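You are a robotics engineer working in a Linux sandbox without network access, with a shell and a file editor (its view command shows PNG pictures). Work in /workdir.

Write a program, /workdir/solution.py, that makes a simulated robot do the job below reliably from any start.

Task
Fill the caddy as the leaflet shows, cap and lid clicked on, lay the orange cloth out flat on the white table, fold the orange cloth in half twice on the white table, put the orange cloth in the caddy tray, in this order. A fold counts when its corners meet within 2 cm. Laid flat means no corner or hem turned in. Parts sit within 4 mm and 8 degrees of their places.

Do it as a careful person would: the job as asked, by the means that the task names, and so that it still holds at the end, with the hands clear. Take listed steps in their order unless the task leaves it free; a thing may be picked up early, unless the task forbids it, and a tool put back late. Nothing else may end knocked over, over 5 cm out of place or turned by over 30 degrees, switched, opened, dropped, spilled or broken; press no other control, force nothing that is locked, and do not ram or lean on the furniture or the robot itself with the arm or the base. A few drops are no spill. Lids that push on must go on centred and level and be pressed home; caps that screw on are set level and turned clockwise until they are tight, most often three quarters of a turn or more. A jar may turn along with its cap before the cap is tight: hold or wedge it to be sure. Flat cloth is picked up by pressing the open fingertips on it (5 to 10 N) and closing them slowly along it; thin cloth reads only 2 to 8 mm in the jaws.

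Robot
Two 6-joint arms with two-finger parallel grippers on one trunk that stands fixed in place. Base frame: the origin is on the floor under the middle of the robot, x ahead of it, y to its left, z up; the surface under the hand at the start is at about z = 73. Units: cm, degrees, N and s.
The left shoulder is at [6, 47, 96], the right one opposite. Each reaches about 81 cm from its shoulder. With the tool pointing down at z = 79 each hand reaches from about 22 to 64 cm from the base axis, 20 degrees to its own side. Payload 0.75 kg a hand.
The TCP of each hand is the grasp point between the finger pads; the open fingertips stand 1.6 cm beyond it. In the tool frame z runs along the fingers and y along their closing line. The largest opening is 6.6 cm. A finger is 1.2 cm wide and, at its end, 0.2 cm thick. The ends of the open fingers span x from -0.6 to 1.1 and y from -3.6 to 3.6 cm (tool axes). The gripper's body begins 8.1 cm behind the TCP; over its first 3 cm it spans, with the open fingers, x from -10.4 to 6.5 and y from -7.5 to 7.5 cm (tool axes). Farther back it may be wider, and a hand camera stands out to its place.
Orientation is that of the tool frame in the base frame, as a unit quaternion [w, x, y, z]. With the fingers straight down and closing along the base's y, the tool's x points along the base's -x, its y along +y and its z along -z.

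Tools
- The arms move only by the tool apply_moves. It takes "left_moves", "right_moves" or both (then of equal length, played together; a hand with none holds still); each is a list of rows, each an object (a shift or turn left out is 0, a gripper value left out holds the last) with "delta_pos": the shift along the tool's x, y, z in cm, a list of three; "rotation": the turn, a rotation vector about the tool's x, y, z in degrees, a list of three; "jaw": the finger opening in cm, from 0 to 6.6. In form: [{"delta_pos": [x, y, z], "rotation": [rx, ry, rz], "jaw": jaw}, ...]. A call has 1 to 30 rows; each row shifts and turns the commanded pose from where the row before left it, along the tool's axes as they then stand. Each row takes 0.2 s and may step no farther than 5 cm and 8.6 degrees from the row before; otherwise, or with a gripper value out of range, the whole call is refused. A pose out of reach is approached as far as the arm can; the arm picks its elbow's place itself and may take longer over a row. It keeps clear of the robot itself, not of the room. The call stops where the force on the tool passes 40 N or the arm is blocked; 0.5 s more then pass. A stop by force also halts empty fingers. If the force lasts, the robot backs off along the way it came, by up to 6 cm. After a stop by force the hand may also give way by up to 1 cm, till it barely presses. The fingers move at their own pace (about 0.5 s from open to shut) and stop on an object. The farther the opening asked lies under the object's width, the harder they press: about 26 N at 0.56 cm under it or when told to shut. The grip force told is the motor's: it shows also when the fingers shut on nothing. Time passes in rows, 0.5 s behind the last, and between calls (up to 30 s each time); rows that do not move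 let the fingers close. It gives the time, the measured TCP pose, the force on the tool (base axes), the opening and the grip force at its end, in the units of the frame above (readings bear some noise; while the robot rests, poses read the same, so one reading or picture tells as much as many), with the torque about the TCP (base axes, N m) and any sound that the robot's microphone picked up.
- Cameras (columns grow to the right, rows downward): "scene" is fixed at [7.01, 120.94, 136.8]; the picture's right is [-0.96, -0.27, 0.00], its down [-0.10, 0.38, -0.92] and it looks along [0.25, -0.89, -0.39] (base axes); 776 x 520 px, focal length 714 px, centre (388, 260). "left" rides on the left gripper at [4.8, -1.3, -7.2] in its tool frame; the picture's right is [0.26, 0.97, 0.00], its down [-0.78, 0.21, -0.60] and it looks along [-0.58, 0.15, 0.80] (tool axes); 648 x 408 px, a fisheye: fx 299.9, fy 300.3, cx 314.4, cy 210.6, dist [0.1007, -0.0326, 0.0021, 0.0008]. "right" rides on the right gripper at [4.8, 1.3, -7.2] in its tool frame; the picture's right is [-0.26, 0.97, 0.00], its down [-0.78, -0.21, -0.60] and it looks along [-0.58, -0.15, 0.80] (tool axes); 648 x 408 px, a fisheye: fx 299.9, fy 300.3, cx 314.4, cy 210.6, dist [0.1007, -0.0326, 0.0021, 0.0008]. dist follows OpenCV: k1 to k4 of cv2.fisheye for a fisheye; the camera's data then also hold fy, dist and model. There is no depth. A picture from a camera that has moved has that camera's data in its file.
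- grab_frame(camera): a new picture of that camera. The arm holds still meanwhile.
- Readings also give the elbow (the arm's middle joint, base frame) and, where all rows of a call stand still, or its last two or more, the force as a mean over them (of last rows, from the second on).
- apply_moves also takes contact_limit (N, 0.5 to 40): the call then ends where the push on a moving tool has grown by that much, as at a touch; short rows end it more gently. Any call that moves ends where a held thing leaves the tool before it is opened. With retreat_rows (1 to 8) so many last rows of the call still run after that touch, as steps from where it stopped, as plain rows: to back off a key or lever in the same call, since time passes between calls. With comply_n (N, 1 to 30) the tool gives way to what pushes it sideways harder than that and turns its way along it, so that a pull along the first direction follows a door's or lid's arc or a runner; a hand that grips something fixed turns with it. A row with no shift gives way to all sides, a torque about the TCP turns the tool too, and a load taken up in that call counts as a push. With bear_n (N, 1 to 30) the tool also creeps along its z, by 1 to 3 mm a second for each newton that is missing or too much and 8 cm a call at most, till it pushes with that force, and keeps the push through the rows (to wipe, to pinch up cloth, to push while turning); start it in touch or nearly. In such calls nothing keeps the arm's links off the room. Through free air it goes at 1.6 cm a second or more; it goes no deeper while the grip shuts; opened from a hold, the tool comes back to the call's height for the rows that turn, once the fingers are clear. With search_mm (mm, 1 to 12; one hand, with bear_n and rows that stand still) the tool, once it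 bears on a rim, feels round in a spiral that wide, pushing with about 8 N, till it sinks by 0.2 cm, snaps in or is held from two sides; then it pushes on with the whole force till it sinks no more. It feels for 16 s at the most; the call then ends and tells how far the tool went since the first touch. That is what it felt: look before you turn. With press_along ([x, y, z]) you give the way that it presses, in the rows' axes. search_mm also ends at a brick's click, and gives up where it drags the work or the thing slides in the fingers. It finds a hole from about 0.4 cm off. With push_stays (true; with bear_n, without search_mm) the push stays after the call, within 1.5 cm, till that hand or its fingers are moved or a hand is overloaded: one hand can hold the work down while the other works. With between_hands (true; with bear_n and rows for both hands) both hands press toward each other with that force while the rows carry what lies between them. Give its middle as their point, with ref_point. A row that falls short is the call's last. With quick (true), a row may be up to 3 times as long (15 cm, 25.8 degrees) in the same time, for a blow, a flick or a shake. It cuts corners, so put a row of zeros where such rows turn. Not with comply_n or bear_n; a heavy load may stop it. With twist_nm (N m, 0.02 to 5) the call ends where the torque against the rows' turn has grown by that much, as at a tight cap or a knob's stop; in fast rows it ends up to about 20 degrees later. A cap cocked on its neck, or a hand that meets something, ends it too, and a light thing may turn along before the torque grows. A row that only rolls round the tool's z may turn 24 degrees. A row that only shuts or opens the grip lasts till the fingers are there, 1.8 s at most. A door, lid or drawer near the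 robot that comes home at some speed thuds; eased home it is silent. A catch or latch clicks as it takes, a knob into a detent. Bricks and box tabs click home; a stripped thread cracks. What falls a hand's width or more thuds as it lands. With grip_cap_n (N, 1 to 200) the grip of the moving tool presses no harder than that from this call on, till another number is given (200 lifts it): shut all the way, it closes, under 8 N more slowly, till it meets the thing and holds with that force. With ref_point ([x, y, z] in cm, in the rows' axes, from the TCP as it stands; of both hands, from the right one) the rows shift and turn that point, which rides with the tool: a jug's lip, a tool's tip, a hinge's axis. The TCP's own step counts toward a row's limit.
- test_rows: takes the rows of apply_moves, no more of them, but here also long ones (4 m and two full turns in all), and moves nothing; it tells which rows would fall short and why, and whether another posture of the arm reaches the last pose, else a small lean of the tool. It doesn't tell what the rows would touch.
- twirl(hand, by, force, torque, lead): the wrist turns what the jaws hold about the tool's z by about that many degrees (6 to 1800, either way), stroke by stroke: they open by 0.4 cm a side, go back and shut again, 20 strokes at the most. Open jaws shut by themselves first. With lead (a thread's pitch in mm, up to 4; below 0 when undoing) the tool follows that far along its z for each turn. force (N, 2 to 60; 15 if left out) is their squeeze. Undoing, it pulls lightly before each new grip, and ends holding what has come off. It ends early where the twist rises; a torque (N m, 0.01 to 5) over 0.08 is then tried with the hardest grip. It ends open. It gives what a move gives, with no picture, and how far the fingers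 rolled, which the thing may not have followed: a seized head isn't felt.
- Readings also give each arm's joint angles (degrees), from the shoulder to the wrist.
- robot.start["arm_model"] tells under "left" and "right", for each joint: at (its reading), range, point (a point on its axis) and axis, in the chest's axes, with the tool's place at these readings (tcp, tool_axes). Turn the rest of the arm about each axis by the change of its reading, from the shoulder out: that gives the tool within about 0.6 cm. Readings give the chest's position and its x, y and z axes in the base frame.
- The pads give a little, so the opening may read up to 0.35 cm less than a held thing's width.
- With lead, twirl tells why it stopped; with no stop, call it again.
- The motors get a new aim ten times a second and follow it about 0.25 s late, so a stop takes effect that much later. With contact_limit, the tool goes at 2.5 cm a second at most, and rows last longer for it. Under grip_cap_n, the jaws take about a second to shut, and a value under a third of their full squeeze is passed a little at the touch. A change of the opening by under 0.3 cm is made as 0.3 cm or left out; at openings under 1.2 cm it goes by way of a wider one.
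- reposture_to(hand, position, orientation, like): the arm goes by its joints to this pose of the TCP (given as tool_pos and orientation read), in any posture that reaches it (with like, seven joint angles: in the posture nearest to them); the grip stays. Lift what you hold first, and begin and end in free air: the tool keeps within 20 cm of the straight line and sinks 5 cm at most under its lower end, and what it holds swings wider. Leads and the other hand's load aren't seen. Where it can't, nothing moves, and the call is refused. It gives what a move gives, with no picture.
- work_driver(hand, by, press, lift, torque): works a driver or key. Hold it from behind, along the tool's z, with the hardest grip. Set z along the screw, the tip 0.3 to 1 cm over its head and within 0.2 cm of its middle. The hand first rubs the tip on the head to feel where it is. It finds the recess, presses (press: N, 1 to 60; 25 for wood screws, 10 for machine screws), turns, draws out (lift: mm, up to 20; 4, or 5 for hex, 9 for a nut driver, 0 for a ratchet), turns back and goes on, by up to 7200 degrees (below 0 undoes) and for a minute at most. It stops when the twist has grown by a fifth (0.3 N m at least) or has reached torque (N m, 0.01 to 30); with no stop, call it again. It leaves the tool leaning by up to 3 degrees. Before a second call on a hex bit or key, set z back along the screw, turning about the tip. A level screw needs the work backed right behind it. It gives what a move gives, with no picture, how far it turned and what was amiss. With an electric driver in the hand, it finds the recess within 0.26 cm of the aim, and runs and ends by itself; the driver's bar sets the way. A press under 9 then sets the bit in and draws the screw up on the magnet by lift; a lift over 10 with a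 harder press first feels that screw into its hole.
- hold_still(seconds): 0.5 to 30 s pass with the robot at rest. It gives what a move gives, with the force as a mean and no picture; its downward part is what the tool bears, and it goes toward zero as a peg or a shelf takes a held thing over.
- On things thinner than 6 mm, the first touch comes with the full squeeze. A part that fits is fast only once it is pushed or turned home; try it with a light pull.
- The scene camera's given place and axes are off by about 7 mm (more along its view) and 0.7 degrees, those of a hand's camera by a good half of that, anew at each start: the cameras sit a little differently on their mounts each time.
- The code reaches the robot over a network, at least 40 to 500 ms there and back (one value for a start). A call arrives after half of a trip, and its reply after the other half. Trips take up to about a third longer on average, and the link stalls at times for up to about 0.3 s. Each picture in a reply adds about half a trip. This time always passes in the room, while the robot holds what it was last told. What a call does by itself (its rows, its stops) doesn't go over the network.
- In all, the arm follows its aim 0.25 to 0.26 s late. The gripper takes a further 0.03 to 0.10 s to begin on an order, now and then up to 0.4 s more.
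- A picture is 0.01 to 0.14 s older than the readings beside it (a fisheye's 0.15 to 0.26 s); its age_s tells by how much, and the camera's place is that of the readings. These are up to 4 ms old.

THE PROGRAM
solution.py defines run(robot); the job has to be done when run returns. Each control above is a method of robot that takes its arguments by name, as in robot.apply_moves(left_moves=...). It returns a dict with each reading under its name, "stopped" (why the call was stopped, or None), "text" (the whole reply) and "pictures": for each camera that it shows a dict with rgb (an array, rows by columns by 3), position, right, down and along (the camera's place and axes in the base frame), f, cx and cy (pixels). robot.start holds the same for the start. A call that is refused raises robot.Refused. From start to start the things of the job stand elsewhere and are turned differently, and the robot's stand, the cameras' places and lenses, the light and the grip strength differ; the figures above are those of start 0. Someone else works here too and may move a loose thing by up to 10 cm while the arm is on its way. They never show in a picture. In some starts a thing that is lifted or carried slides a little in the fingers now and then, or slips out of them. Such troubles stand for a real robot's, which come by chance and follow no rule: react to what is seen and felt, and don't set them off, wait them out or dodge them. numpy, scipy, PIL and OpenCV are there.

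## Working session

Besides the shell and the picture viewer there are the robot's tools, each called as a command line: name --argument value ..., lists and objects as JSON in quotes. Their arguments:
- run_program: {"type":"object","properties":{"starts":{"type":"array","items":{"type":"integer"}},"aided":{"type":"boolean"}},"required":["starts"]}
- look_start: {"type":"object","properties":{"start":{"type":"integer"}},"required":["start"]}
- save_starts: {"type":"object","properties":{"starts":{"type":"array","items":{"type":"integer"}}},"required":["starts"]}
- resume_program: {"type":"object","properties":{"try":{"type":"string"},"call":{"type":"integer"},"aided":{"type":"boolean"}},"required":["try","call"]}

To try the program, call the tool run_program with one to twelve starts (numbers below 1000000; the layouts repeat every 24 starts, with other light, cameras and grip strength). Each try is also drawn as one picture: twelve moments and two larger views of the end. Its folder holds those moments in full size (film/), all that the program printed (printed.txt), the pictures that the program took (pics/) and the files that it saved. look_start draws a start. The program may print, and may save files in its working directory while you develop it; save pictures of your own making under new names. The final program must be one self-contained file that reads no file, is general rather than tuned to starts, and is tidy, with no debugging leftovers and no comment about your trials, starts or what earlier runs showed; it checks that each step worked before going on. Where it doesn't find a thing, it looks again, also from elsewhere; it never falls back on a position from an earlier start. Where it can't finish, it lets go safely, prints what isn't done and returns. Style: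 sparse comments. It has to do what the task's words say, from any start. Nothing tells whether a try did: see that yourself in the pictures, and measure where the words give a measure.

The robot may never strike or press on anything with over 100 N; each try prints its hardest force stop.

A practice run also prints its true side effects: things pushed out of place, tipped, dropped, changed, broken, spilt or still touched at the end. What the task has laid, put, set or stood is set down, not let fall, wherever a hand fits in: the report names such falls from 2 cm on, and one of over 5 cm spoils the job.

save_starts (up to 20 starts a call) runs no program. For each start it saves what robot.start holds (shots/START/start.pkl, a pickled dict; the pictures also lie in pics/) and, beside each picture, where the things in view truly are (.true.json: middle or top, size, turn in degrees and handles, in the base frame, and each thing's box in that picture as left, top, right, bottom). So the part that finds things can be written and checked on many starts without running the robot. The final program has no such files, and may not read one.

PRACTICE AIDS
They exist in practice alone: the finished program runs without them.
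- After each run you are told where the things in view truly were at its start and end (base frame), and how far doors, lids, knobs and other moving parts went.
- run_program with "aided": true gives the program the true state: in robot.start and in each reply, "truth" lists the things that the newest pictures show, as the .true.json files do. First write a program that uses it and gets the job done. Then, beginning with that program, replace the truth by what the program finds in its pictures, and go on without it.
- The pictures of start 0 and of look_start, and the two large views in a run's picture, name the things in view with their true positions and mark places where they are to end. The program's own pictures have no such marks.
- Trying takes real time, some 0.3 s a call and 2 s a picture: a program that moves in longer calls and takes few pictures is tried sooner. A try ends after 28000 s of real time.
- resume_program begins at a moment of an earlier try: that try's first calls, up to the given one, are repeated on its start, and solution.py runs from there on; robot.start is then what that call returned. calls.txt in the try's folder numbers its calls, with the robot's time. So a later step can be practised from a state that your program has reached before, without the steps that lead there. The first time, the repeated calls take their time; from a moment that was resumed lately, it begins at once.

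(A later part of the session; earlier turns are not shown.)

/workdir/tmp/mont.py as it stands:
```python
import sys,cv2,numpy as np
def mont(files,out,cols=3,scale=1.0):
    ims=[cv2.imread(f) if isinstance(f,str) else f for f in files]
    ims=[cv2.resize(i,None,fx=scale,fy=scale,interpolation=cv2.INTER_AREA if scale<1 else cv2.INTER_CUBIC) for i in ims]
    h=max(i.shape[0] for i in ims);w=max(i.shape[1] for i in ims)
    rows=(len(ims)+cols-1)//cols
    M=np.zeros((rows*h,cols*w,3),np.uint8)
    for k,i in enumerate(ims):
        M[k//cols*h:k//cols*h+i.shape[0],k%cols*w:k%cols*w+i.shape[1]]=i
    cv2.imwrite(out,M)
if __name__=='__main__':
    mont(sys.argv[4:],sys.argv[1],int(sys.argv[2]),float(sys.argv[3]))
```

```bash
cd /workdir && sed -n 285,340p src/g_cloth.py; cat runs/040_start0/notes.txt
```

```text
            empty = [grip for grip in grips if grip not in held]
            if not empty:
                return True
            self.cell.go({grip.arm: [raised(grip.arm.aim, 2)] for grip in empty}, jaw=2.0)
        self.let_go(held, vec(0, 0))
        return False

    def holding(self, grips):
        return all(grip.arm.gap > 0.07 for grip in grips)

    def let_go(self, grips, away):
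        """Opens a little and draws the fingers back along themselves, then up."""
        if grips:
            self.cell.play({grip.arm: [{'jaw': float(j), 'delta_pos': [0, 0, -0.002]} for j in np.linspace(1, grip.PARTING, 3)]
                            for grip in grips})
            self.cell.go({grip.arm: [raised(grip.arm.aim + np.r_[at(out * away, 0) - back * axes(grip.arm.aim)[:, 2], 0, 0, 0], up)
                                     for back, out, up in ((1, 0.9, 0), (2.5, 1.5, 0.5), (2.5, 1.5, 4.5))] for grip in grips}, step=1.5)

    def note_grasp(self, *a):
        pass

    def note_step(self, *a):
        pass


# ---------------------------------------------------------------- laying it out

class Spreading(Handling):
    def __init__(self, cell):
        super().__init__(cell)
        self.doubtful, self.hems_only, self.chance = None, False, np.random.default_rng(1)

    def centre_for(self, width):
        """Where along the table a cloth of some width is within both hands' reach and clear of other things."""
        low, high = self.right_end + width / 2 + (6.5 if width < 31 else 9), self.left_end - width / 2 - 4
        return float(np.clip(1, low, high)) if low < high else (low + high) / 2

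    def pairs(self, sheet, daring, stuck=False):
        """Grips for both hands to lift the cloth by, the likeliest first."""
        options, share = [], sheet.area / SIDE ** 2
        for a, b in itertools.permutations(sheet.corners, 2):
            length, line, edge = norm(b.p - a.p), unit(b.p - a.p), sheet.between(a, b)
            stray = np.abs((edge - a.p) @ across(line)).max()
            if share > 0.4 and 16 < length < SIDE + 2.5 and stray < 2.5 and len(edge) * sheet.STEP < 1.3 * length:
                doubtful = self.doubtful is not None and max(abs(c.p[0] - self.doubtful) for c in (a, b)) < 6
                score = (2 + (0.15 if share > 0.62 else 0.04) * min(length - 26, 0) + 0.4 * (a.trueness + b.trueness)
                         - 0.1 * stray - (0.35 if share > 0.62 else 1) * doubtful)
                ends = [(a, line, across(line)), (b, -line, across(line))]
            elif length > 11 and a.index < b.index:
                score = length / 40 + sum(0.2 * np.clip((130 - c.angle) / 40, 0, 1) - 0.06 * min(c.blunt, 2) for c in (a, b))
                ends = [(c, c.sides[0], across(c.sides[0])) if c.runs[0] > c.runs[1] else (c, c.sides[1], -across(c.sides[1]))
                        for c in (a, b)]
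            else:
                continue
            options.append((score + 0.15 * abs(line[1]) + daring * self.chance.normal(), ends))

95 SURVEY 5 area 1.01 open 0.96 [53.1 18.2 73.8 26.1 17.  74.4 25.7 -9.1 73.5 51.2 -8.7 74. ] [25.5 26.1 27.  27.  35.9 38.7] sides [26.3 25.9 27.  27.2] diag [38.4 36.8] stray 0.5
99    wipe0 [(array([53.8, 18.6]), 0, 0), (array([52.5, -8.4]), 0, 8)] L [50.8 16.  73.2] 0.60 R [49.9 -6.  73.7] 0.52 | [53.3 18.1 73.4] [26.2 17.  74.4] [25.8 -9.3 73.5] [51.3 -8.5 74. ]
102    wiped | [52.8 18.3 73.2] [26.1 17.  74.4] [25.8 -9.3 73.6] [52.  -8.7 74.3]
104 SURVEY 6 area 1.0 open 0.95 [52.8 18.3 73.2 26.1 17.  74.4 25.8 -9.3 73.6 52.  -8.7 74.3] [26.2 26.3 26.8 27.  36.5 38.6] sides [26.6 26.7 26.6 26.7] diag [38.2 37.1] stray 0.4
114   Hem l 0 corner [53.5 17.9] off [-0.3 -0.6  0.1] yaw -88 skew 0 pitch 0 op 3.35 depth 2.5 inset 2.76 level -0.04 margin 0.85 GAP 0.16
114   Hem r 0 corner [52.8 -8.5] off [0.1 0.6 1. ] yaw 92 skew 0 pitch 24 op 3.55 depth 1.96 inset 3.01 level 0.78 margin 1.55 GAP 0.36
116    land l target [28.  17.7] seen (array([27.6, 16.9]), 98) L [37.4 15.2 83. ] 0.16 R [37.1 -5.6 83.3] 0.20 | [38.4 18.  83.8] [27.7 17.3 74.4] [27.1 -9.1 73.5] [35.8 -7.6 84.9]
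117    land r target [28.1 -8.9] seen (array([27.8, -7.8]), 95) L [37.4 15.2 83. ] 0.16 R [37.1 -5.6 83.3] 0.20 | [38.4 18.  83.8] [27.7 17.3 74.4] [27.1 -9.1 73.5] [35.8 -7.6 84.9]
119    land l target [27.6 16.9] seen (array([27.8, 17.3]), 98) L [33.8 14.7 79.9] 0.16 R [33.7 -5.  80.7] 0.20 | [34.5 17.7 80.7] [27.7 17.3 74.4] [27.1 -9.  73.5] [32.4 -7.  82.3]
120    land r target [27.8 -7.8] seen (array([27.8, -7.5]), 98) L [33.8 14.7 79.9] 0.16 R [33.7 -5.  80.7] 0.20 | [34.5 17.7 80.6] [27.7 17.3 74.4] [27.1 -9.1 73.5] [32.4 -7.  82.3]
123    down [array([30.2, 14.6, 74.4]), array([29.5, -4.5, 75.2])] L [30.2 14.7 73.8] 0.16 R [29.6 -4.9 74.4] 0.20 | [31.6 17.  75.4] [27.2 17.5 74.4] [27.  -9.3 73.4] [28.3 -7.  76. ]
126    released L [27.9 14.6 80. ] 1.64 R [27.2 -5.4 80.3] 1.68 | [30.1 17.1 76.5] [27.2 17.5 74.4] [27.1 -9.3 73.4] [26.9 -7.8 73.9]
130    wipe0 [(array([27.8, 17.3]), 0, 8), (array([27.8, -7.5]), 0, 0)] L [30.7 14.  73.3] 0.56 R [30.7 -4.9 73.6] 0.56 | [29.1 17.3 74.2] [27.3 17.6 73.8] [27.1 -9.2 73.4] [26.7 -8.1 73.5]
133    wiped | [28.  17.9 74.5] [27.3 17.7 74. ] [26.8 -9.4 73.4] [26.4 -8.3 73.3]
135    landed | [28.  17.9 74.5] [27.3 17.7 74. ] [26.8 -9.4 73.4] [26.4 -8.3 73.3]
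136    landed | [28.  17.9 74.5] [27.3 17.7 74. ] [26.8 -9.4 73.4] [26.4 -8.3 73.3]
138 SURVEY 7 area 0.5 open 0.48 [28.  17.9 74.5 27.3 17.7 74.  26.8 -9.4 73.4 26.4 -8.3 73.3] [ 0.9  1.2 26.  26.3 27.1 27.3] 
FOLD1 [0.9 1.2]
138    box 28.13 x 13.74 fill 0.939 | 
142    slide0 [33.5  3.8 73.4] [-1.2 12.4 -0.5] | 
144    slide1 [39.  -0.1 73.4] [-106.2   -2.   -13.8] | 
147 SURVEY 8 area 0.48 open 0.48 [51.9 10.8 74.3 51.5 11.4 74.  24.9  6.2 73.5 25.8  6.8 73.2] [ 0.8  1.1 26.1 26.4 27.1 27.4] 
147    box 27.73 x 13.46 fill 0.937 | 
151    slide0 [40.   2.4 73.3] [-76.9   3.2 -13.4] | 
153    slide1 [39.5 -0.2 73.5] [-91.3   1.7 -14.1] | 
156 SURVEY 9 area 0.48 open 0.48 [50.9  8.1 74.3 50.6  8.6 74.  23.6  6.  73.5 24.5  6.5 73.2] [ 0.7  1.1 26.2 26.5 27.1 27.4] 
156    box 27.53 x 13.60 fill 0.943 | 
167   Hem l 0 corner [51.2  8.8] off [-0.8 -0.8  0.3] yaw 97 skew 0 pitch -16 op 3.5 depth 2.72 inset 3.05 level 0.05 margin 0.55 GAP 0.28
167   Hem r 0 corner [53.2 -2.9] off [-0.8  1.3  1. ] yaw -103 skew -20 pitch -28 op 3.75 depth 2.78 inset 3.58 level 0.82 margin 0.6 GAP 0.2
169    land l target [28.   6.9] seen (array([26.3,  7.6]), 89) L [37.3  4.8 81.9] 0.24 R [38.8 -1.2 82.3] 0.20 | [36.1  4.2 84. ] [37.1  6.4 83. ] [25.9  7.4 73.5] [26.7  7.7 73.3]
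170    land r target [29.6 -6.6] seen (array([28.4, -5.8]), 86) L [37.3  4.8 81.9] 0.24 R [38.8 -1.2 82.3] 0.20 | [36.1  4.3 84. ] [37.1  6.4 83. ] [25.9  7.4 73.5] [26.7  7.7 73.3]
172    land l target [26.3  7.6] seen (array([26.3,  7.9]), 59) L [32.2  4.9 78.6] 0.24 R [33.9 -1.1 78.9] 0.20 | [30.9  4.5 80.6] [32.   6.6 79.6] [25.9  7.4 73.5] [26.6  7.7 73.2]
173    land r target [28.4 -5.8] seen (array([28.3, -5.2]), 59) L [32.2  4.9 78.6] 0.24 R [33.9 -1.1 78.9] 0.20 | [30.9  4.5 80.6] [32.   6.6 79.6] [25.9  7.4 73.5] [26.6  7.7 73.2]
176    down [array([29.2,  4.9, 74.4]), array([30.5, -2. , 75.2])] L [29.4  4.5 73.8] 0.24 R [30.1 -1.7 73.8] 0.20 | [28.5  4.  76. ] [29.4  6.  74.9] [24.6  6.1 73.3] [25.   6.4 73.2]
179    released L [27.7  6.  79.4] 1.72 R [28.6 -4.  78.7] 1.72 | [23.2  4.9 74.4] [29.   6.9 75. ] [23.5  4.4 73.4] [23.9  4.5 73.4]
183    wipe0 [(array([26.3,  7.6]), 0, -20), (array([28.4, -5.8]), 0, 0)] L [29.6  5.4 73.6] 0.56 R [31.3 -3.2 73.7] 0.64 | [22.9  5.3 73.8] [30.1  5.2 73.3] [23.6  4.3 73.2] [24.   4.4 73.2]
186    wiped | [23.7  5.6 74. ] [30.7  5.3 74.3] [24.3  4.6 73.2] [24.7  4.8 73.2]
188    landed | [23.7  5.6 74. ] [30.7  5.3 74.3] [24.3  4.6 73.2] [24.7  4.8 73.2]
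189    landed | [23.7  5.6 74. ] [30.7  5.3 74.3] [24.3  4.6 73.2] [24.7  4.8 73.2]
191 SURVEY 10 area 0.26 open 0.26 [23.7  5.6 74.  30.7  5.3 74.3 24.3  4.6 73.2 24.7  4.8 73.2] [0.4 1.4 1.5 6.1 6.5 7. ] 
FOLD2 [0.4 1.4 1.5 6.1 6.5 7. ]
191    box 14.92 x 13.48 fill 0.949 | 
200    repin [-1.42 -0.3 ] 2.45 | 
205    repin [-0.89 -0.16] 1.9 | 
211   Hem r 0 corner [39.7 -5.2] off [0.3 0.  0.8] yaw 102 skew 0 pitch 8 op 4.85 depth 1.23 inset 7.59 level 0.42 margin 2.3 GAP 0.28
213    stow up R [40.4 -2.4 80.9] 0.20 | [38.5  7.4 73.9] [40.6  3.9 73.9] [37.8  6.9 73.2] [38.2  6.7 73.2]
214    trail R [46.6 -5.9 78.2] 0.20 | [44.9  6.2 73.8] [46.4  2.4 73.5] [44.1  5.8 73.2] [44.4  5.6 73.2]
215    trail R [ 46.6 -15.2  77.8] 0.20 | [50.7 -3.  73.8] [50.4 -7.2 73.5] [49.8 -2.9 73.2] [50.  -3.3 73.2]
216    trail R [ 46.6 -23.2  77. ] 0.20 | [ 51.9 -10.7  73.5] [ 51.1 -14.8  75.2] [ 51.1 -10.7  73.1] [ 51.3 -11.   73.1]
217    trail R [ 47.1 -27.5  76.1] 0.20 | [ 51.9 -15.   76.5] [ 51.7 -19.   74.5] [ 51.5 -14.6  76. ] [ 51.4 -14.8  76. ]
219    stow down [ 0.7  -4.8   1.72] R [ 47.3 -29.8  74.7] 0.20 | [ 52.2 -16.2  74.6] [ 51.8 -20.8  74.1] [ 51.6 -16.   74.3] [ 51.7 -16.2  74.2]
END [5.78 8.84 1.6  5.33 4.14 1.1  5.19 8.94 1.2  5.28 8.74 1.2 ] [0.2 0.6 0.7 4.6 4.7 4.8]
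```

```bash
cd /workdir && ls runs/040_start0 runs/040_start0/pics | head -80; cat tmp/mr.py; cat tmp/sv.py
```

```text
runs/040_start0:
calls.txt
film
film.png
log.pkl
notes.txt
pics
printed.txt
s05.png
s06.png
s07.png
s08.png
s09.png
s10.png
solution.py
state095.pkl
state104.pkl
state138.pkl
state147.pkl
state156.pkl
state191.pkl

runs/040_start0/pics:
119_right.json
119_right.png
121_right.json
121_right.png
125_right.json
125_right.png
129_right.json
129_right.png
131_right.json
131_right.png
133_left.json
133_left.png
134_right.json
134_right.png
139_left.json
139_left.png
141_right.json
141_right.png
144_left.json
144_left.png
145_right.json
145_right.png
148_left.json
148_left.png
149_right.json
149_right.png
152_right.json
152_right.png
155_right.json
155_right.png
160_right.json
160_right.png
163_right.json
163_right.png
165_left.json
165_left.png
166_right.json
166_right.png
169_right.json
169_right.png
179_right.json
179_right.png
189_right.json
189_right.png
193_left.json
193_left.png
194_right.json
194_right.png
198_left.json
198_left.png
200_right.json
200_right.png
203_left.json
203_left.png
204_right.json
204_right.png
207_left.json
import sys; sys.path.insert(0,'/workdir/tmp')
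from dev import *
# usage: mr.py cols scale crop|- run:n,lo-hi  (pictures by logged call number)
cols,sc,crop=int(sys.argv[1]),float(sys.argv[2]),sys.argv[3]; ims=[]
for a in sys.argv[4:]:
    run,ns=a.split(':'); d='runs/'+run
    G=[e for e in log(d) if e[1]=='grab_frame']
    files=sorted([f for f in glob.glob(d+'/pics/*.png') if not os.path.basename(f).startswith('000')],key=lambda f:int(os.path.basename(f).split('_')[0]))
    files=files[len(files)-len(G):]; calls=[e[0] for e in G]
    for n in ns.split(','):
        if '-' in n: lo,hi=map(int,n.split('-')); ks=[k for k,c in enumerate(calls) if lo<=c<=hi]
        else: ks=[int(np.argmin([abs(c-int(n)) for c in calls]))]
        for k in ks:
            im=cv2.imread(files[k])
            if 'scene' in files[k]: im=cv2.resize(im[100:406,150:636],(648,408))
            if crop!='-':
                x0,y0,x1,y1=map(int,crop.split(',')); im=im[y0:y1,x0:x1]
            im=np.ascontiguousarray(np.clip((im/255.)**0.85*262,0,255).astype(np.uint8)); cv2.putText(im,run.split('start')[-1]+':'+str(calls[k])+files[k].split('_')[-1][0],(5,20),0,.7,(0,160,0),2); ims.append(im)
mont(ims,'tmp/m.png',cols,sc)
import sys,glob,cv2,numpy as np
# usage: sv.py scale maxcols run...   one row of surveys per run
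sc=float(sys.argv[1]); mc=int(sys.argv[2]); rows=[]
for r in sys.argv[3:]:
    lo,hi=0,99
    if ':' in r: r,x=r.split(':'); lo,hi=map(int,x.split('-'))
    fs=sorted(glob.glob('runs/'+r+'/s[0-9][0-9].png'))[lo:hi]
    ims=[cv2.resize(cv2.imread(f),None,fx=sc,fy=sc,interpolation=cv2.INTER_AREA) for f in fs]
    for k in range(0,len(ims),mc):
        part=ims[k:k+mc]; rows.append(np.hstack(part+[np.zeros_like(ims[0])]*(mc-len(part))))
w=max(r.shape[1] for r in rows)
cv2.imwrite('tmp/m.png',np.vstack([np.pad(r,((0,2),(0,w-r.shape[1]),(0,0))) for r in rows]))
```

```bash
cd /workdir && python tmp/mr.py 4 0.7 - 040_start0:166-191
```

```text
(no output)
```

View /workdir/tmp/m.png

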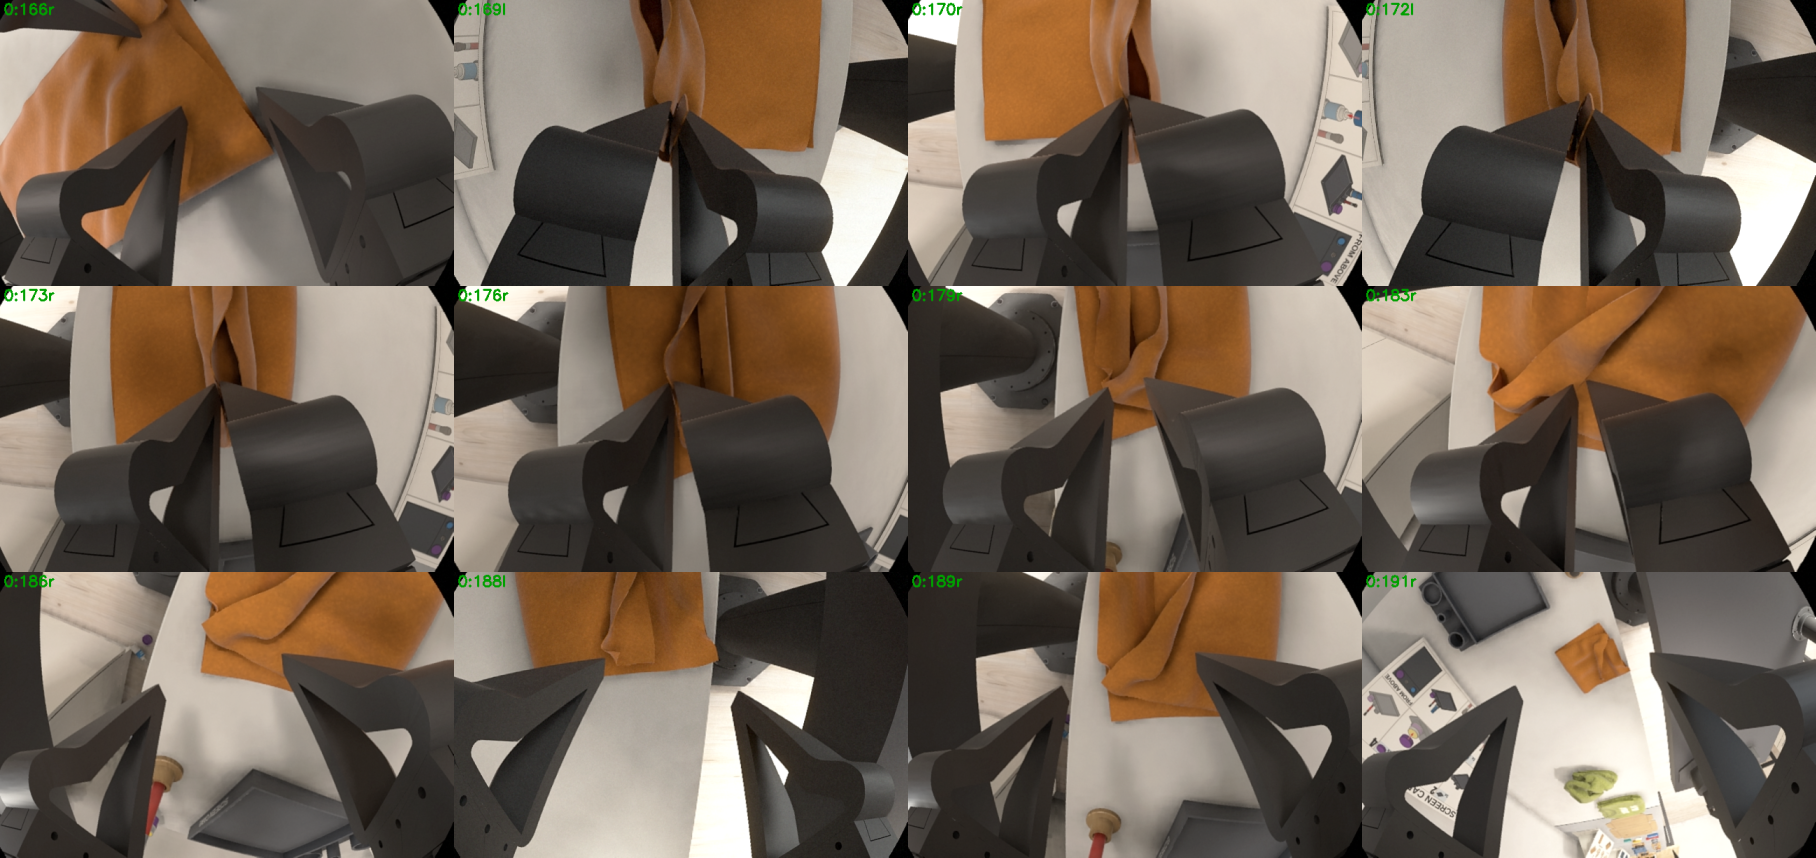

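```bash
cd /workdir && python tmp/mr.py 4 0.7 - 040_start0:99,102,123,126,130,133,135,136,199,210,213,219,225
```

```text
(no output)
```

View /workdir/tmp/m.png

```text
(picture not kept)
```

```bash
cd /workdir && cat src/d_arm.py src/f_sheet.py
```

```text
# ---------------------------------------------------------------- the arms

def raised(q, by):
    return q + vec(0, 0, by, 0, 0, 0)


def tip_of(q):
    return q[:3] + axes(q) @ PAD


def tip_pose(p, yaw, tilt=(0, 0)):
    return pose(p - attitude(yaw, tilt) @ PAD, yaw, tilt)


def clearance(q, gap, balls):
    """Least distance from the hand at a pose to balls (x, y, z, radius), or to each of several sets of them."""
    x, y, z = np.moveaxis((balls[..., :3] - q[:3]) @ axes(q), -1, 0)
    y, back = np.abs(y), np.clip(PAD[2] - z, 0, 7)

    def box(x0, x1, y0, y1, end):
        return np.linalg.norm([np.maximum(np.maximum(x0 - x, x - x1), 0), np.maximum(np.maximum(y0 - y, y - y1), 0),
                               np.maximum(z - end, 0)], axis=0)

    fingers = box(-0.16 - 0.4 * back, 0.83 + 0.31 * back, gap / 2, gap / 2 + 0.25 + 0.41 * back, PAD[2])
    body = [box(-3.5, 3.5, 0, 7.5, -8), box(-10.4, 0, 0, 3.2, -8), box(-12, 0, 0, 3.2, -9), box(0, 6.5, 0, 3.2, -6.3)]
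    return (np.minimum.reduce([fingers, *body]) - balls[..., 3]).min(-1)


def sunk(balls, *depths):
    """Balls as a hand meets them from several heights."""
    return np.vstack([balls - (0, 0, depth, 0) for depth in depths])


def hand_balls(q):
    balls = np.array([(0, 0, -1, 2.8), (0, 0, -5.5, 4), (0, 5, -10, 3), (0, -5, -10, 3), (-8.8, 0, -11.8, 3.3),
                      (4, 0, -9, 2.8), (0, 0, -12, 4.5), (0, 0, -19, 4.5)])
    return np.column_stack([q[:3] + balls[:, :3] @ axes(q).T, balls[:, 3]])


class Arm:
    """One arm. Poses are true ones: the readings, corrected for the offsets of the joints."""
    PLAY = vec(0.28, 0.8, 0.4, 0.22, 0.17, 0.4)  # degrees by which friction lets each joint trail its command
    SAG = vec(0, -0.4, 0, 0, 0, 0)

    def __init__(self, rig, side):
        self.rig, self.side, self.sign = rig, side, 1 if side == 'left' else -1
        self.shoulder = vec(*rig.robot.start['arm_model'][side]['point'][1]) + rig.robot.start['chest position']
        self.mount = Mount(side)
        self.offsets, self.sag = np.zeros(6), self.SAG
        self.read(rig.robot.start)
        self.sync()

    def read(self, reply):
        w, x, y, z = reply[self.side + '_orientation']
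        self.reading = vec(*reply[self.side + '_tool_pos']), Rotation.from_quat([x, y, z, w]).as_matrix()
        self.gap, self.force = reply[self.side + '_finger_gap'], vec(*reply[self.side + '_force'])

    def sync(self):
        self.command = self.reading

    def bound_drift(self):
        """In free air the command lies no farther from the reading than load and friction can hold the arm."""
        lag = self.joints_to(*self.command)
        excess = self.levers(*self.reading) @ (lag - np.clip(lag, self.SAG - self.PLAY - 0.9, self.SAG + self.PLAY + 0.9))
        self.command = self.command[0] - excess[:3], turn(-excess[3:]) @ self.command[1]
        self.sag = np.clip(np.clip(self.SAG, lag - self.PLAY, lag + self.PLAY), -1.1, 1.1)

    def links(self, p, R):
        """Wrist and elbow from the shoulder, and the axes of the six joints, with the tool at a pose."""
        wrist = p - HAND * R[:, 2] - self.shoulder
        out, side = unit(wrist[:2]), unit(vec(-wrist[1], wrist[0], 0))
        bent = math.degrees(math.acos(min(1.0, norm(wrist) / (UPPER_ARM + FOREARM))))
        r, z = UPPER_ARM * toward(heading((norm(wrist[:2]), wrist[2])) + bent)
        forearm = unit(wrist - at(r * out, z))
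        return wrist, at(r * out, z), np.array([UP, side, side, forearm, unit(np.cross(forearm, R[:, 2])), R[:, 2]])

    def levers(self, p, R):
        """The shift and the turn of the tool for a degree of each joint."""
        wrist, elbow, joints = self.links(p, R)
        arms = p - self.shoulder - np.array([0 * wrist, 0 * wrist, elbow, wrist, wrist, wrist])
        return np.hstack([np.radians(np.cross(joints, arms)), joints]).T

    def true(self, p, R):
        error = self.levers(p, R) @ self.offsets
        return p + error[:3], turn(error[3:]) @ R

    def told(self, q, rounds=3):
        """What the robot reads when the hand is truly at a pose."""
        goal = p, R = q[:3], axes(q)
        for _ in range(rounds):
            error = self.levers(p, R) @ self.offsets
            p, R = goal[0] - error[:3], turn(-error[3:]) @ goal[1]
        return p, R

    def as_pose(self, p, R):
        yaw, tilt = angles_of(R)
        return pose(p, self.yaw_at(p, yaw), tilt)

    @property
    def now(self):
        return self.as_pose(*self.true(*self.reading))

    @property
    def aim(self):
        return self.as_pose(*self.true(*self.command))

    @property
    def tip(self):
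        return tip_of(self.now)

    def azimuth(self, p):
        return heading(p[:2] - self.shoulder[:2])

    def yaw_at(self, p, yaw):
        return self.azimuth(p) + wrap(yaw - self.azimuth(p))

    def spare(self, q):
        """By about how many cm a pose lies within reach and within the wrist's ranges."""
        p, R = self.told(q, 1)
        wrist, _, (_, side, _, forearm, hinge, along) = self.links(p, R)
        bend, roll = (math.degrees(math.acos(np.clip(c, -1, 1))) for c in (forearm @ along, hinge @ side))
        yaw = q[3] - self.azimuth(q)
        spin = yaw + wrap(heading((hinge @ R[:, 1], -hinge @ R[:, 0])) - yaw)
        r, z = norm(wrist[:2]), wrist[2]
        outer = UPPER_ARM + FOREARM - norm(wrist)
        if heading((r, z)) < LOWEST_RISE and r > UPPER_ARM:
            outer = FOREARM - norm(vec(r, z) - UPPER_ARM * toward(LOWEST_RISE))
        return min(outer, norm(wrist) - 16, (bend - 15) / 5, (124 - bend) / 3, (140 - roll) / 8, (172 - abs(spin)) / 5)

    def eased(self, q, spare=1.0, most=70):
        """The pose, leaned outward about the fingertips as far as is needed to reach it."""
        tip, best = tip_of(q), (self.spare(q), q)
        for lean in np.arange(1.5, min(most, 38 + 3 * (tip[2] - TABLE)) - norm(q[4:]), 1.5):
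            if best[0] >= spare:
                break
            leaned = tip_pose(tip, q[3], q[4:] + lean * toward(self.azimuth(tip)))
            best = max(best, (self.spare(leaned), leaned), key=lambda option: option[0])
        return best[1]

    def tip_at(self, p, yaw=None, tilt=(0, 0)):
        return self.eased(tip_pose(p, self.azimuth(p) if yaw is None else self.yaw_at(p, yaw), tilt))

    def viewing(self, target, height, yaw, tilt=(0, 0)):
        """A pose that shows the target just short of the gap between the fingers, the camera so far above it."""
        R = attitude(yaw, tilt)
        ray = R @ self.mount.R @ vec(0, -0.25, 1)
        return pose(target + ray * height / ray[2] - R @ self.mount.p, yaw, tilt)

    def rows(self, poses, jaw=None):
        rows = []
        for q in poses:
            (p0, R0), (p, R) = self.command, self.told(q)
            shift, spin = capped((p - p0) @ R0, 4.98), capped(turn_of(R0.T @ R), 8.55)
            row = {'delta_pos': shift.tolist(), 'rotation': spin.tolist()}
            rows.append(row if jaw is None else dict(row, jaw=float(jaw)))
            self.command = p0 + R0 @ shift, R0 @ turn(spin)
        return rows

    def go(self, *way, **options):
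        return self.rig.go({self: way}, **options)

    def fly(self, *way, **options):
        """A long move through free air; by the joints if the wrist cannot follow the straight way."""
        stopped = self.go(*way, step=4.8, rest=1, **options)
        if stopped == 'out of reach':
            p, R = self.told(raised(way[-1], max(0, TABLE + 22 - way[-1][2])))
            try:
                self.read(self.rig.robot.reposture_to(hand=self.side, position=p.tolist(), like=[0, 20, 0, 80, 0, 80, 0],
                                                      orientation=np.roll(Rotation.from_matrix(R).as_quat(), 1).tolist()))
            except self.rig.robot.Refused:
                return stopped
            self.sync()
            stopped = self.go(way[-1], rest=1, **options)
        self.bound_drift()
        return stopped

    def joints_to(self, p, R):
        return np.linalg.solve(self.levers(*self.reading), np.r_[p - self.reading[0], turn_of(R @ self.reading[1].T)])

    def led(self, q):
        """The way to a near pose, each joint given the lead that its friction and its load take up."""
        wanted = self.joints_to(*self.told(q))
        lead = self.levers(*self.reading) @ (self.sag + self.PLAY * np.clip(wanted / 0.1, -1, 1))
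        return [self.as_pose(end[:3] + lead[:3], turn(lead[3:]) @ axes(end)) for end in (self.now, q)]

    def learn_sag(self, before):
        moved, lag = -self.joints_to(*before), self.joints_to(*self.command)
        sag = self.sag + np.where(np.abs(moved) > 0.3, 0.6, 0) * (lag - self.PLAY * np.sign(moved) - self.sag)
        self.sag = np.clip(np.clip(sag, lag - self.PLAY, lag + self.PLAY), -1.1, 1.1)

    def creep(self, q, step=0.4, free=True):
        return self.rig.creep({self: q}, step, free)

    def settle(self, q, within, tries=3):
        for _ in range(tries):
            self.creep(q, max(0.3, norm(q[:3] - self.now[:3]) / 4))
            miss = tip_of(q) - self.tip
            if norm(miss[:2]) < within and abs(miss[2]) < 0.25:
                return

    def note_settle(self, *a):
        pass

    def jaw(self, opening, **options):
        return self.go(self.aim, jaw=opening, **options)

    def press(self, force, rest, **options):
        return self.rig.press({self: [{}] * rest}, force, **options)

    def unload(self):
        """Ends a push: the stop at a touch makes the robot take the measured pose as its command."""
        self.rig.play({self: [{'delta_pos': (-0.3 * UP @ self.command[1]).tolist()}] * 8}, contact_limit=0.5)
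        self.sync()

    def look(self):
        return self.placed(View(self.rig.robot.grab_frame(camera=self.side)['pictures'][self.side]))

    def placed(self, view):
        if self.mount.share < 0.85 and self.gap > 6:
            self.mount.measure(view, self.gap)
        view.arm, view.reading, view.whole = self, self.reading, view.clear
        view.clear = view.clear & ~self.mount.fingers(view, self.gap)
        return self.reckon(view)

    def reckon(self, view, error=np.zeros(6)):
        """Sets a view's pose by the readings that it was taken at."""
        p, R = self.true(*view.reading)
        R = turn(error[3:]) @ R
        view.R, view.p = R @ self.mount.R, p + error[:3] + R @ self.mount.p
        return view

    def error_in(self, view):
        """By how much the readings miss a view that was placed by the caddy."""
        R = view.R @ self.mount.R.T
        return np.r_[view.p - R @ self.mount.p - view.reading[0], turn_of(R @ view.reading[1].T)]


def in_steps(paths, cm, degrees):
    fine = {arm: path[:1] for arm, path in paths.items()}
    for goals in list(zip(*paths.values()))[1:]:
        spans = [goal - fine[arm][-1] for arm, goal in zip(paths, goals)]
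        n = max(1, *(math.ceil(max(norm(s[:3]) / cm, norm(s[3:]) / degrees)) for s in spans))
        for arm, span in zip(paths, spans):
            fine[arm] += [fine[arm][-1] + span * k / n for k in range(1, n + 1)]
    return fine


class Rig:
    def __init__(self, robot):
        self.robot = robot
        self.left, self.right = Arm(self, 'left'), Arm(self, 'right')
        self.arms = (self.left, self.right)
        self.heard, self.clicked = '', False

    def go(self, ways, step=4.0, jaw=None, rest=0, **options):
        """Moves hands through equally many poses, in time with each other. Gives why it stopped, or None."""
        paths = in_steps({arm: [arm.aim, *way] for arm, way in ways.items()}, step, 7.0)
        paths = in_steps({arm: path[:1] + [arm.eased(q, 0.5) for q in path[1:]] for arm, path in paths.items()}, 4.9, 8.2)
        jaws = jaw if isinstance(jaw, dict) else dict.fromkeys(ways, jaw)
        return self.play({arm: arm.rows(path[1:] + [path[-1]] * rest, jaws[arm]) for arm, path in paths.items()}, **options)

    def press(self, rows, force, **options):
        """Plays rows while the hands bear down with a force."""
        along = unit(sum(-axes(arm.aim)[2] for arm in rows))
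        stopped = self.play(rows, bear_n=force, press_along=along.tolist(), **options)
        for arm in () if stopped else rows:
            p, R = arm.command
            arm.command = p + R @ along * ((arm.reading[0] - p) @ R @ along + 0.2 + force / 15), R
        return stopped

    def creep(self, goals, step, free=True):
        """A short, slow and exact move. free: nothing is touched on the way."""
        before = {arm: arm.reading for arm in goals}
        stopped = self.go({arm: arm.led(q) for arm, q in goals.items()}, step=step)
        for arm, q in goals.items():
            if free and not stopped:
                arm.learn_sag(before[arm])
            arm.note_settle(tip_of(q) - arm.tip)
        return stopped

    def play(self, rows, **options):
        self.heard = ''
        for k in range(0, max(map(len, rows.values())), 30):
            reply = self.robot.apply_moves(**{arm.side + '_moves': r[k:k + 30] for arm, r in rows.items()}, **options)
            self.heard += reply['text']
            self.clicked |= any(word in str(reply.get('heard')) for word in ('snap', 'click'))
            stopped = reply['stopped'] or ('out of reach' if 'out of reach' in reply['text'] else None)
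            for arm in self.arms:
                arm.read(reply)
                if arm in rows and stopped:
                    arm.sync()
            if stopped:
                return stopped
        return None


# ---------------------------------------------------------------- the cloth as seen from above

SIDE = 27.0


def across(v):
    return vec(-v[1], v[0])


def angle_between(a, b):
    return abs(wrap(heading(a) - heading(b)))


def line_through(points):
    middle = points.mean(0)
    along = np.linalg.svd(points - middle, full_matrices=False)[2][0]
    return middle, along * np.sign(along @ (points[-1] - points[0]))


def in_order(corners):
    """Near right, near left, far right and far left corner."""
    corners = corners[np.argsort(corners[:, 0])]
    return [p for pair in (corners[:2], corners[2:]) for p in pair[np.argsort(pair[:, 1])]]


class Corner:
    """A convex corner of an outline. Its sides lead ahead and back along the outline and stay straight for runs."""

    def __init__(self, outline, index):
        self.index, self.sides, self.runs, middles = index, [], [], []
        for way in (1, -1):
            points = outline[(index + way * np.arange(len(outline) // 2)) % len(outline)]
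            end = 14
            for _ in range(4):
                middle, along = line_through(points[3:min(max(end - 3, 14), 40)])
                end = 3 + int(np.argmax(np.r_[np.abs((points[3:] - middle) @ across(along)) > 0.7, True]))
            middles.append(middle)
            self.sides.append(along)
            self.runs.append(norm(points[end - 1] - points[0]))
        self.angle = angle_between(*self.sides)
        self.p = outline[index]
        meet = middles[0] + self.sides[0] * np.linalg.lstsq(np.column_stack(self.sides), middles[1] - middles[0], None)[0][0]
        self.blunt = norm(meet - self.p)
        if self.blunt < 1.2:
            self.p = meet
        self.trueness = math.exp(-((self.angle - 88) / 18) ** 2 - (self.blunt / 1.2) ** 2) * min(1, min(self.runs) / 6)


class Sheet:
    """The cloth's outline. Each later group of views overrides the earlier ones where it sees."""
    CELL, STEP, LOW = 0.2, 0.25, vec(18, -62)

    def __init__(self, *groups, level=TABLE + 0.15):
        grid = self.LOW + self.CELL * np.moveaxis(np.indices((290, 580)), 0, -1)
        points = np.dstack([grid, np.full(grid.shape[:2], level)])
        shown = np.full(grid.shape[:2], np.nan, np.float32)
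        for views in groups:
            least = np.fmin.reduce([self.cloth_in(view, points) for view in views])
            shown = np.where(np.isnan(least), shown, least)
        self.groups, self.unseen = groups, np.isnan(shown)
        labels, n = ndimage.label(cv2.morphologyEx((shown > 0.42).view(np.uint8), cv2.MORPH_OPEN, np.ones((3, 3), np.uint8)))
        sizes = np.bincount(labels.ravel(), minlength=2)[1:]
        self.found = sizes.max() * self.CELL ** 2 > 12
        self.corners, self.whole = [], False
        if not self.found:
            return
        self.mask = ndimage.binary_fill_holes(labels == 1 + sizes.argmax())
        self.mask |= (shown > 0.42) & ndimage.binary_dilation(self.mask, iterations=3)
        self.whole = not (ndimage.binary_dilation(self.mask, iterations=2) & ~self.mask & self.unseen).any()
        self.area = self.mask.sum() * self.CELL ** 2
        self.middle = grid[self.mask].mean(0)
        self.inside = np.float32(self.CELL * np.where(self.mask, ndimage.distance_transform_edt(self.mask) - 0.5,
                                                      0.5 - ndimage.distance_transform_edt(~self.mask)))
        contours = cv2.findContours(self.mask.view(np.uint8), cv2.RETR_EXTERNAL, cv2.CHAIN_APPROX_NONE)[0]
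        ring = self.LOW + self.CELL * ndimage.gaussian_filter1d(max(contours, key=len)[:, 0, ::-1] * 1.0, 1, 0, mode='wrap')
        if cv2.contourArea(np.float32(ring), True) < 0:
            ring = ring[::-1]
        ring = np.vstack([ring, ring[:1]])
        along = np.r_[0, np.cumsum(np.linalg.norm(np.diff(ring, axis=0), axis=1))]
        self.outline = np.column_stack([np.interp(np.arange(0, along[-1], self.STEP), along, c) for c in ring.T])
        ahead, back = np.roll(self.outline, -9, 0) - self.outline, self.outline - np.roll(self.outline, 9, 0)
        bend = wrap(np.degrees(np.arctan2(ahead[:, 1], ahead[:, 0]) - np.arctan2(back[:, 1], back[:, 0])))
        peaks = (bend > 28) & (bend == ndimage.maximum_filter1d(bend, 15, mode='wrap'))
        self.corners = [Corner(self.outline, k) for k in np.flatnonzero(peaks)]

    @staticmethod
    def cloth_in(view, points):
        """How orange each point looks; not a number where something dark or the picture's edge hides it."""
        hue, saturation, value = np.moveaxis(view.hsv, -1, 0)
        orange = saturation * np.clip(2 - np.abs(wrap(hue - COLOURS['orange'][0])) / 9, 0, 1)
        dark = cv2.dilate(((value < 0.42) & (saturation < 0.3)).view(np.uint8), np.ones((5, 5), np.uint8)) > 0
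        px = view.pixels(points)
        hidden = (sample(dark.view(np.uint8), px, cv2.INTER_NEAREST) > 0) | ~view.sees(px)
        return np.where(hidden, np.nan, sample(np.float32(orange), px))

    def depth(self, points):
        """How far points lie inside the outline."""
        return sample(self.inside, ((np.asarray(points) - self.LOW) / self.CELL)[..., ::-1])

    def between(self, a, b):
        """The outline from one corner ahead to another."""
        return np.roll(self.outline, -a.index, 0)[:(b.index - a.index) % len(self.outline) + 1]

    def corner_near(self, p, within):
        near = [c for c in self.corners if norm(c.p - p) < within]
        return min(near, key=lambda c: norm(c.p - p) + abs(c.angle - 88) / 30, default=None)

    def quad(self):
        """The four corners that span most of the cloth, anticlockwise, and how far the outline strays from them."""
        if len(self.corners) < 4:
            return None, 99.0
        best = max(itertools.combinations(self.corners, 4), key=lambda cs: cv2.contourArea(np.float32([c.p for c in cs])))
        stray = max(np.abs((self.between(a, b) - a.p) @ across(unit(b.p - a.p))).max()
                    for a, b in zip(best, best[1:] + best[:1]))
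        return np.array([c.p for c in best]), stray
```

```bash
cd /workdir && cat tmp/dev.py | head -60
```

```text
import sys,glob,json,pickle,os
sys.path.insert(0,'/workdir/tmp')
from mont import mont
for _f in sorted(glob.glob('/workdir/src/[a-z]_*.py')): exec(compile(open(_f).read(),_f,'exec'))
np.set_printoptions(precision=2,suppress=True,linewidth=170)
def pic(run,n,cam):
    c=json.load(open(f'{run}/pics/{n:03d}_{cam}.json')); c['rgb']=cv2.imread(f'{run}/pics/{n:03d}_{cam}.png')[:,:,::-1]; return c
def log(run):
    f=open(run+'/log.pkl','rb');o=[]
    while True:
        try:o.append(pickle.load(f))
        except Exception: return o
def shots(run,cam=None):
    """(n,cam,picture,last readings,truth) for each picture of a run"""
    files=sorted(glob.glob(run+'/pics/*.png'),key=lambda f:int(os.path.basename(f).split('_')[0]));o=[];last=None
    js=[(f,json.load(open(f[:-3]+'json'))) for f in files]; k=0
    for e in log(run):
        r=e[3]
        if 'left_tool_pos' in r: last=r
        for c,p in (r.get('pictures') or {}).items():
            m=[i for i,(f,j) in enumerate(js) if f.endswith(c+'.png') and np.allclose(j['position'],p['position']) and j['age_s']==p['age_s']]
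            if not m: continue
            f=js.pop(m[0])[0]
            if cam and c!=cam: continue
            o.append((int(os.path.basename(f).split('_')[0]),c,dict(p,rgb=cv2.imread(f)[:,:,::-1]),last,{t['name']:t for t in r.get('truth',[])}))
    return o
def canvas(v,sc=1.5,g=0.75):
    return cv2.resize(np.clip((v.rgb[:,:,::-1]/255.)**g*290,0,255).astype(np.uint8),None,fx=sc,fy=sc,interpolation=cv2.INTER_CUBIC)
def dots(im,px,sc=1.5,col=(0,255,0),r=1):
    for q in np.reshape(px,(-1,2)):
        if np.all(np.abs(q)<5000): cv2.circle(im,tuple(np.int32(((q+.5)*sc-.5)*16)),int(r*16),col,-1,cv2.LINE_AA,4)
def gn(res,x,its=3,c=1.0,nrob=None):
    x=np.array(x,float)
    for _ in range(its):
        r=res(x);J=np.column_stack([(res(x+1e-4*e)-r)/1e-4 for e in np.eye(len(x))]);d=np.zeros(len(x))
        for _ in range(6):
            m=r+J@d;w=1/(1+(m/c)**2)
            if nrob is not None:w[nrob:]=1
            H=J.T@(w[:,None]*J);d=-np.linalg.solve(H,J.T@(w*r))
        x=x+d
    return x,res(x),np.sqrt(np.diag(np.linalg.inv(H)))
def views_of(run, cams=('left','right'), aided_cal=True):
    """views of a run with the calibration redone from the true caddy"""
    class R0: pass
    L=log(run); rb=R0(); rb.start=L[0][3]; rig=Rig(rb); out=[]; done=set()
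    for n,cam,p,r,T in shots(run):
        if cam not in cams: continue
        arm=getattr(rig,cam); arm.read(r); v=arm.placed(View(p)); v.n=n; v.cam=cam; v.T=T
        if cam not in done and 'caddy tray' in T and (cam=='right' or n>0):
            t=T['caddy tray']; cad=Caddy(t['top'][:2],t['yaw']+90); b=v.R,v.p
            if cad.locate(v,v.tool_p,1.0,3.5,8)[0]>0.45: arm.correct(v); arm.shift*=0; done.add(cam)
            else: v.R,v.p=b
        out.append(v)
    return out
def plan_pic(v,x=(18,72),y=(-35,45),cell=0.2):
    g=np.stack(np.meshgrid(np.arange(x[1],x[0],-cell),np.arange(y[1],y[0],-cell),indexing='ij'),-1)
    px=v.pixels(np.dstack([g,np.full(g.shape[:2],73.2)]))
    im=sample(v.rgb/v.white*210,px)*(0.3+0.7*v.sees(px))[...,None]
    return np.ascontiguousarray(np.clip(im,0,255).astype(np.uint8)[:,:,::-1]), lambda p:np.stack([(y[1]-np.asarray(p)[...,1])/cell,(x[1]-np.asarray(p)[...,0])/cell],-1)
def resumed_views(run, state):
```

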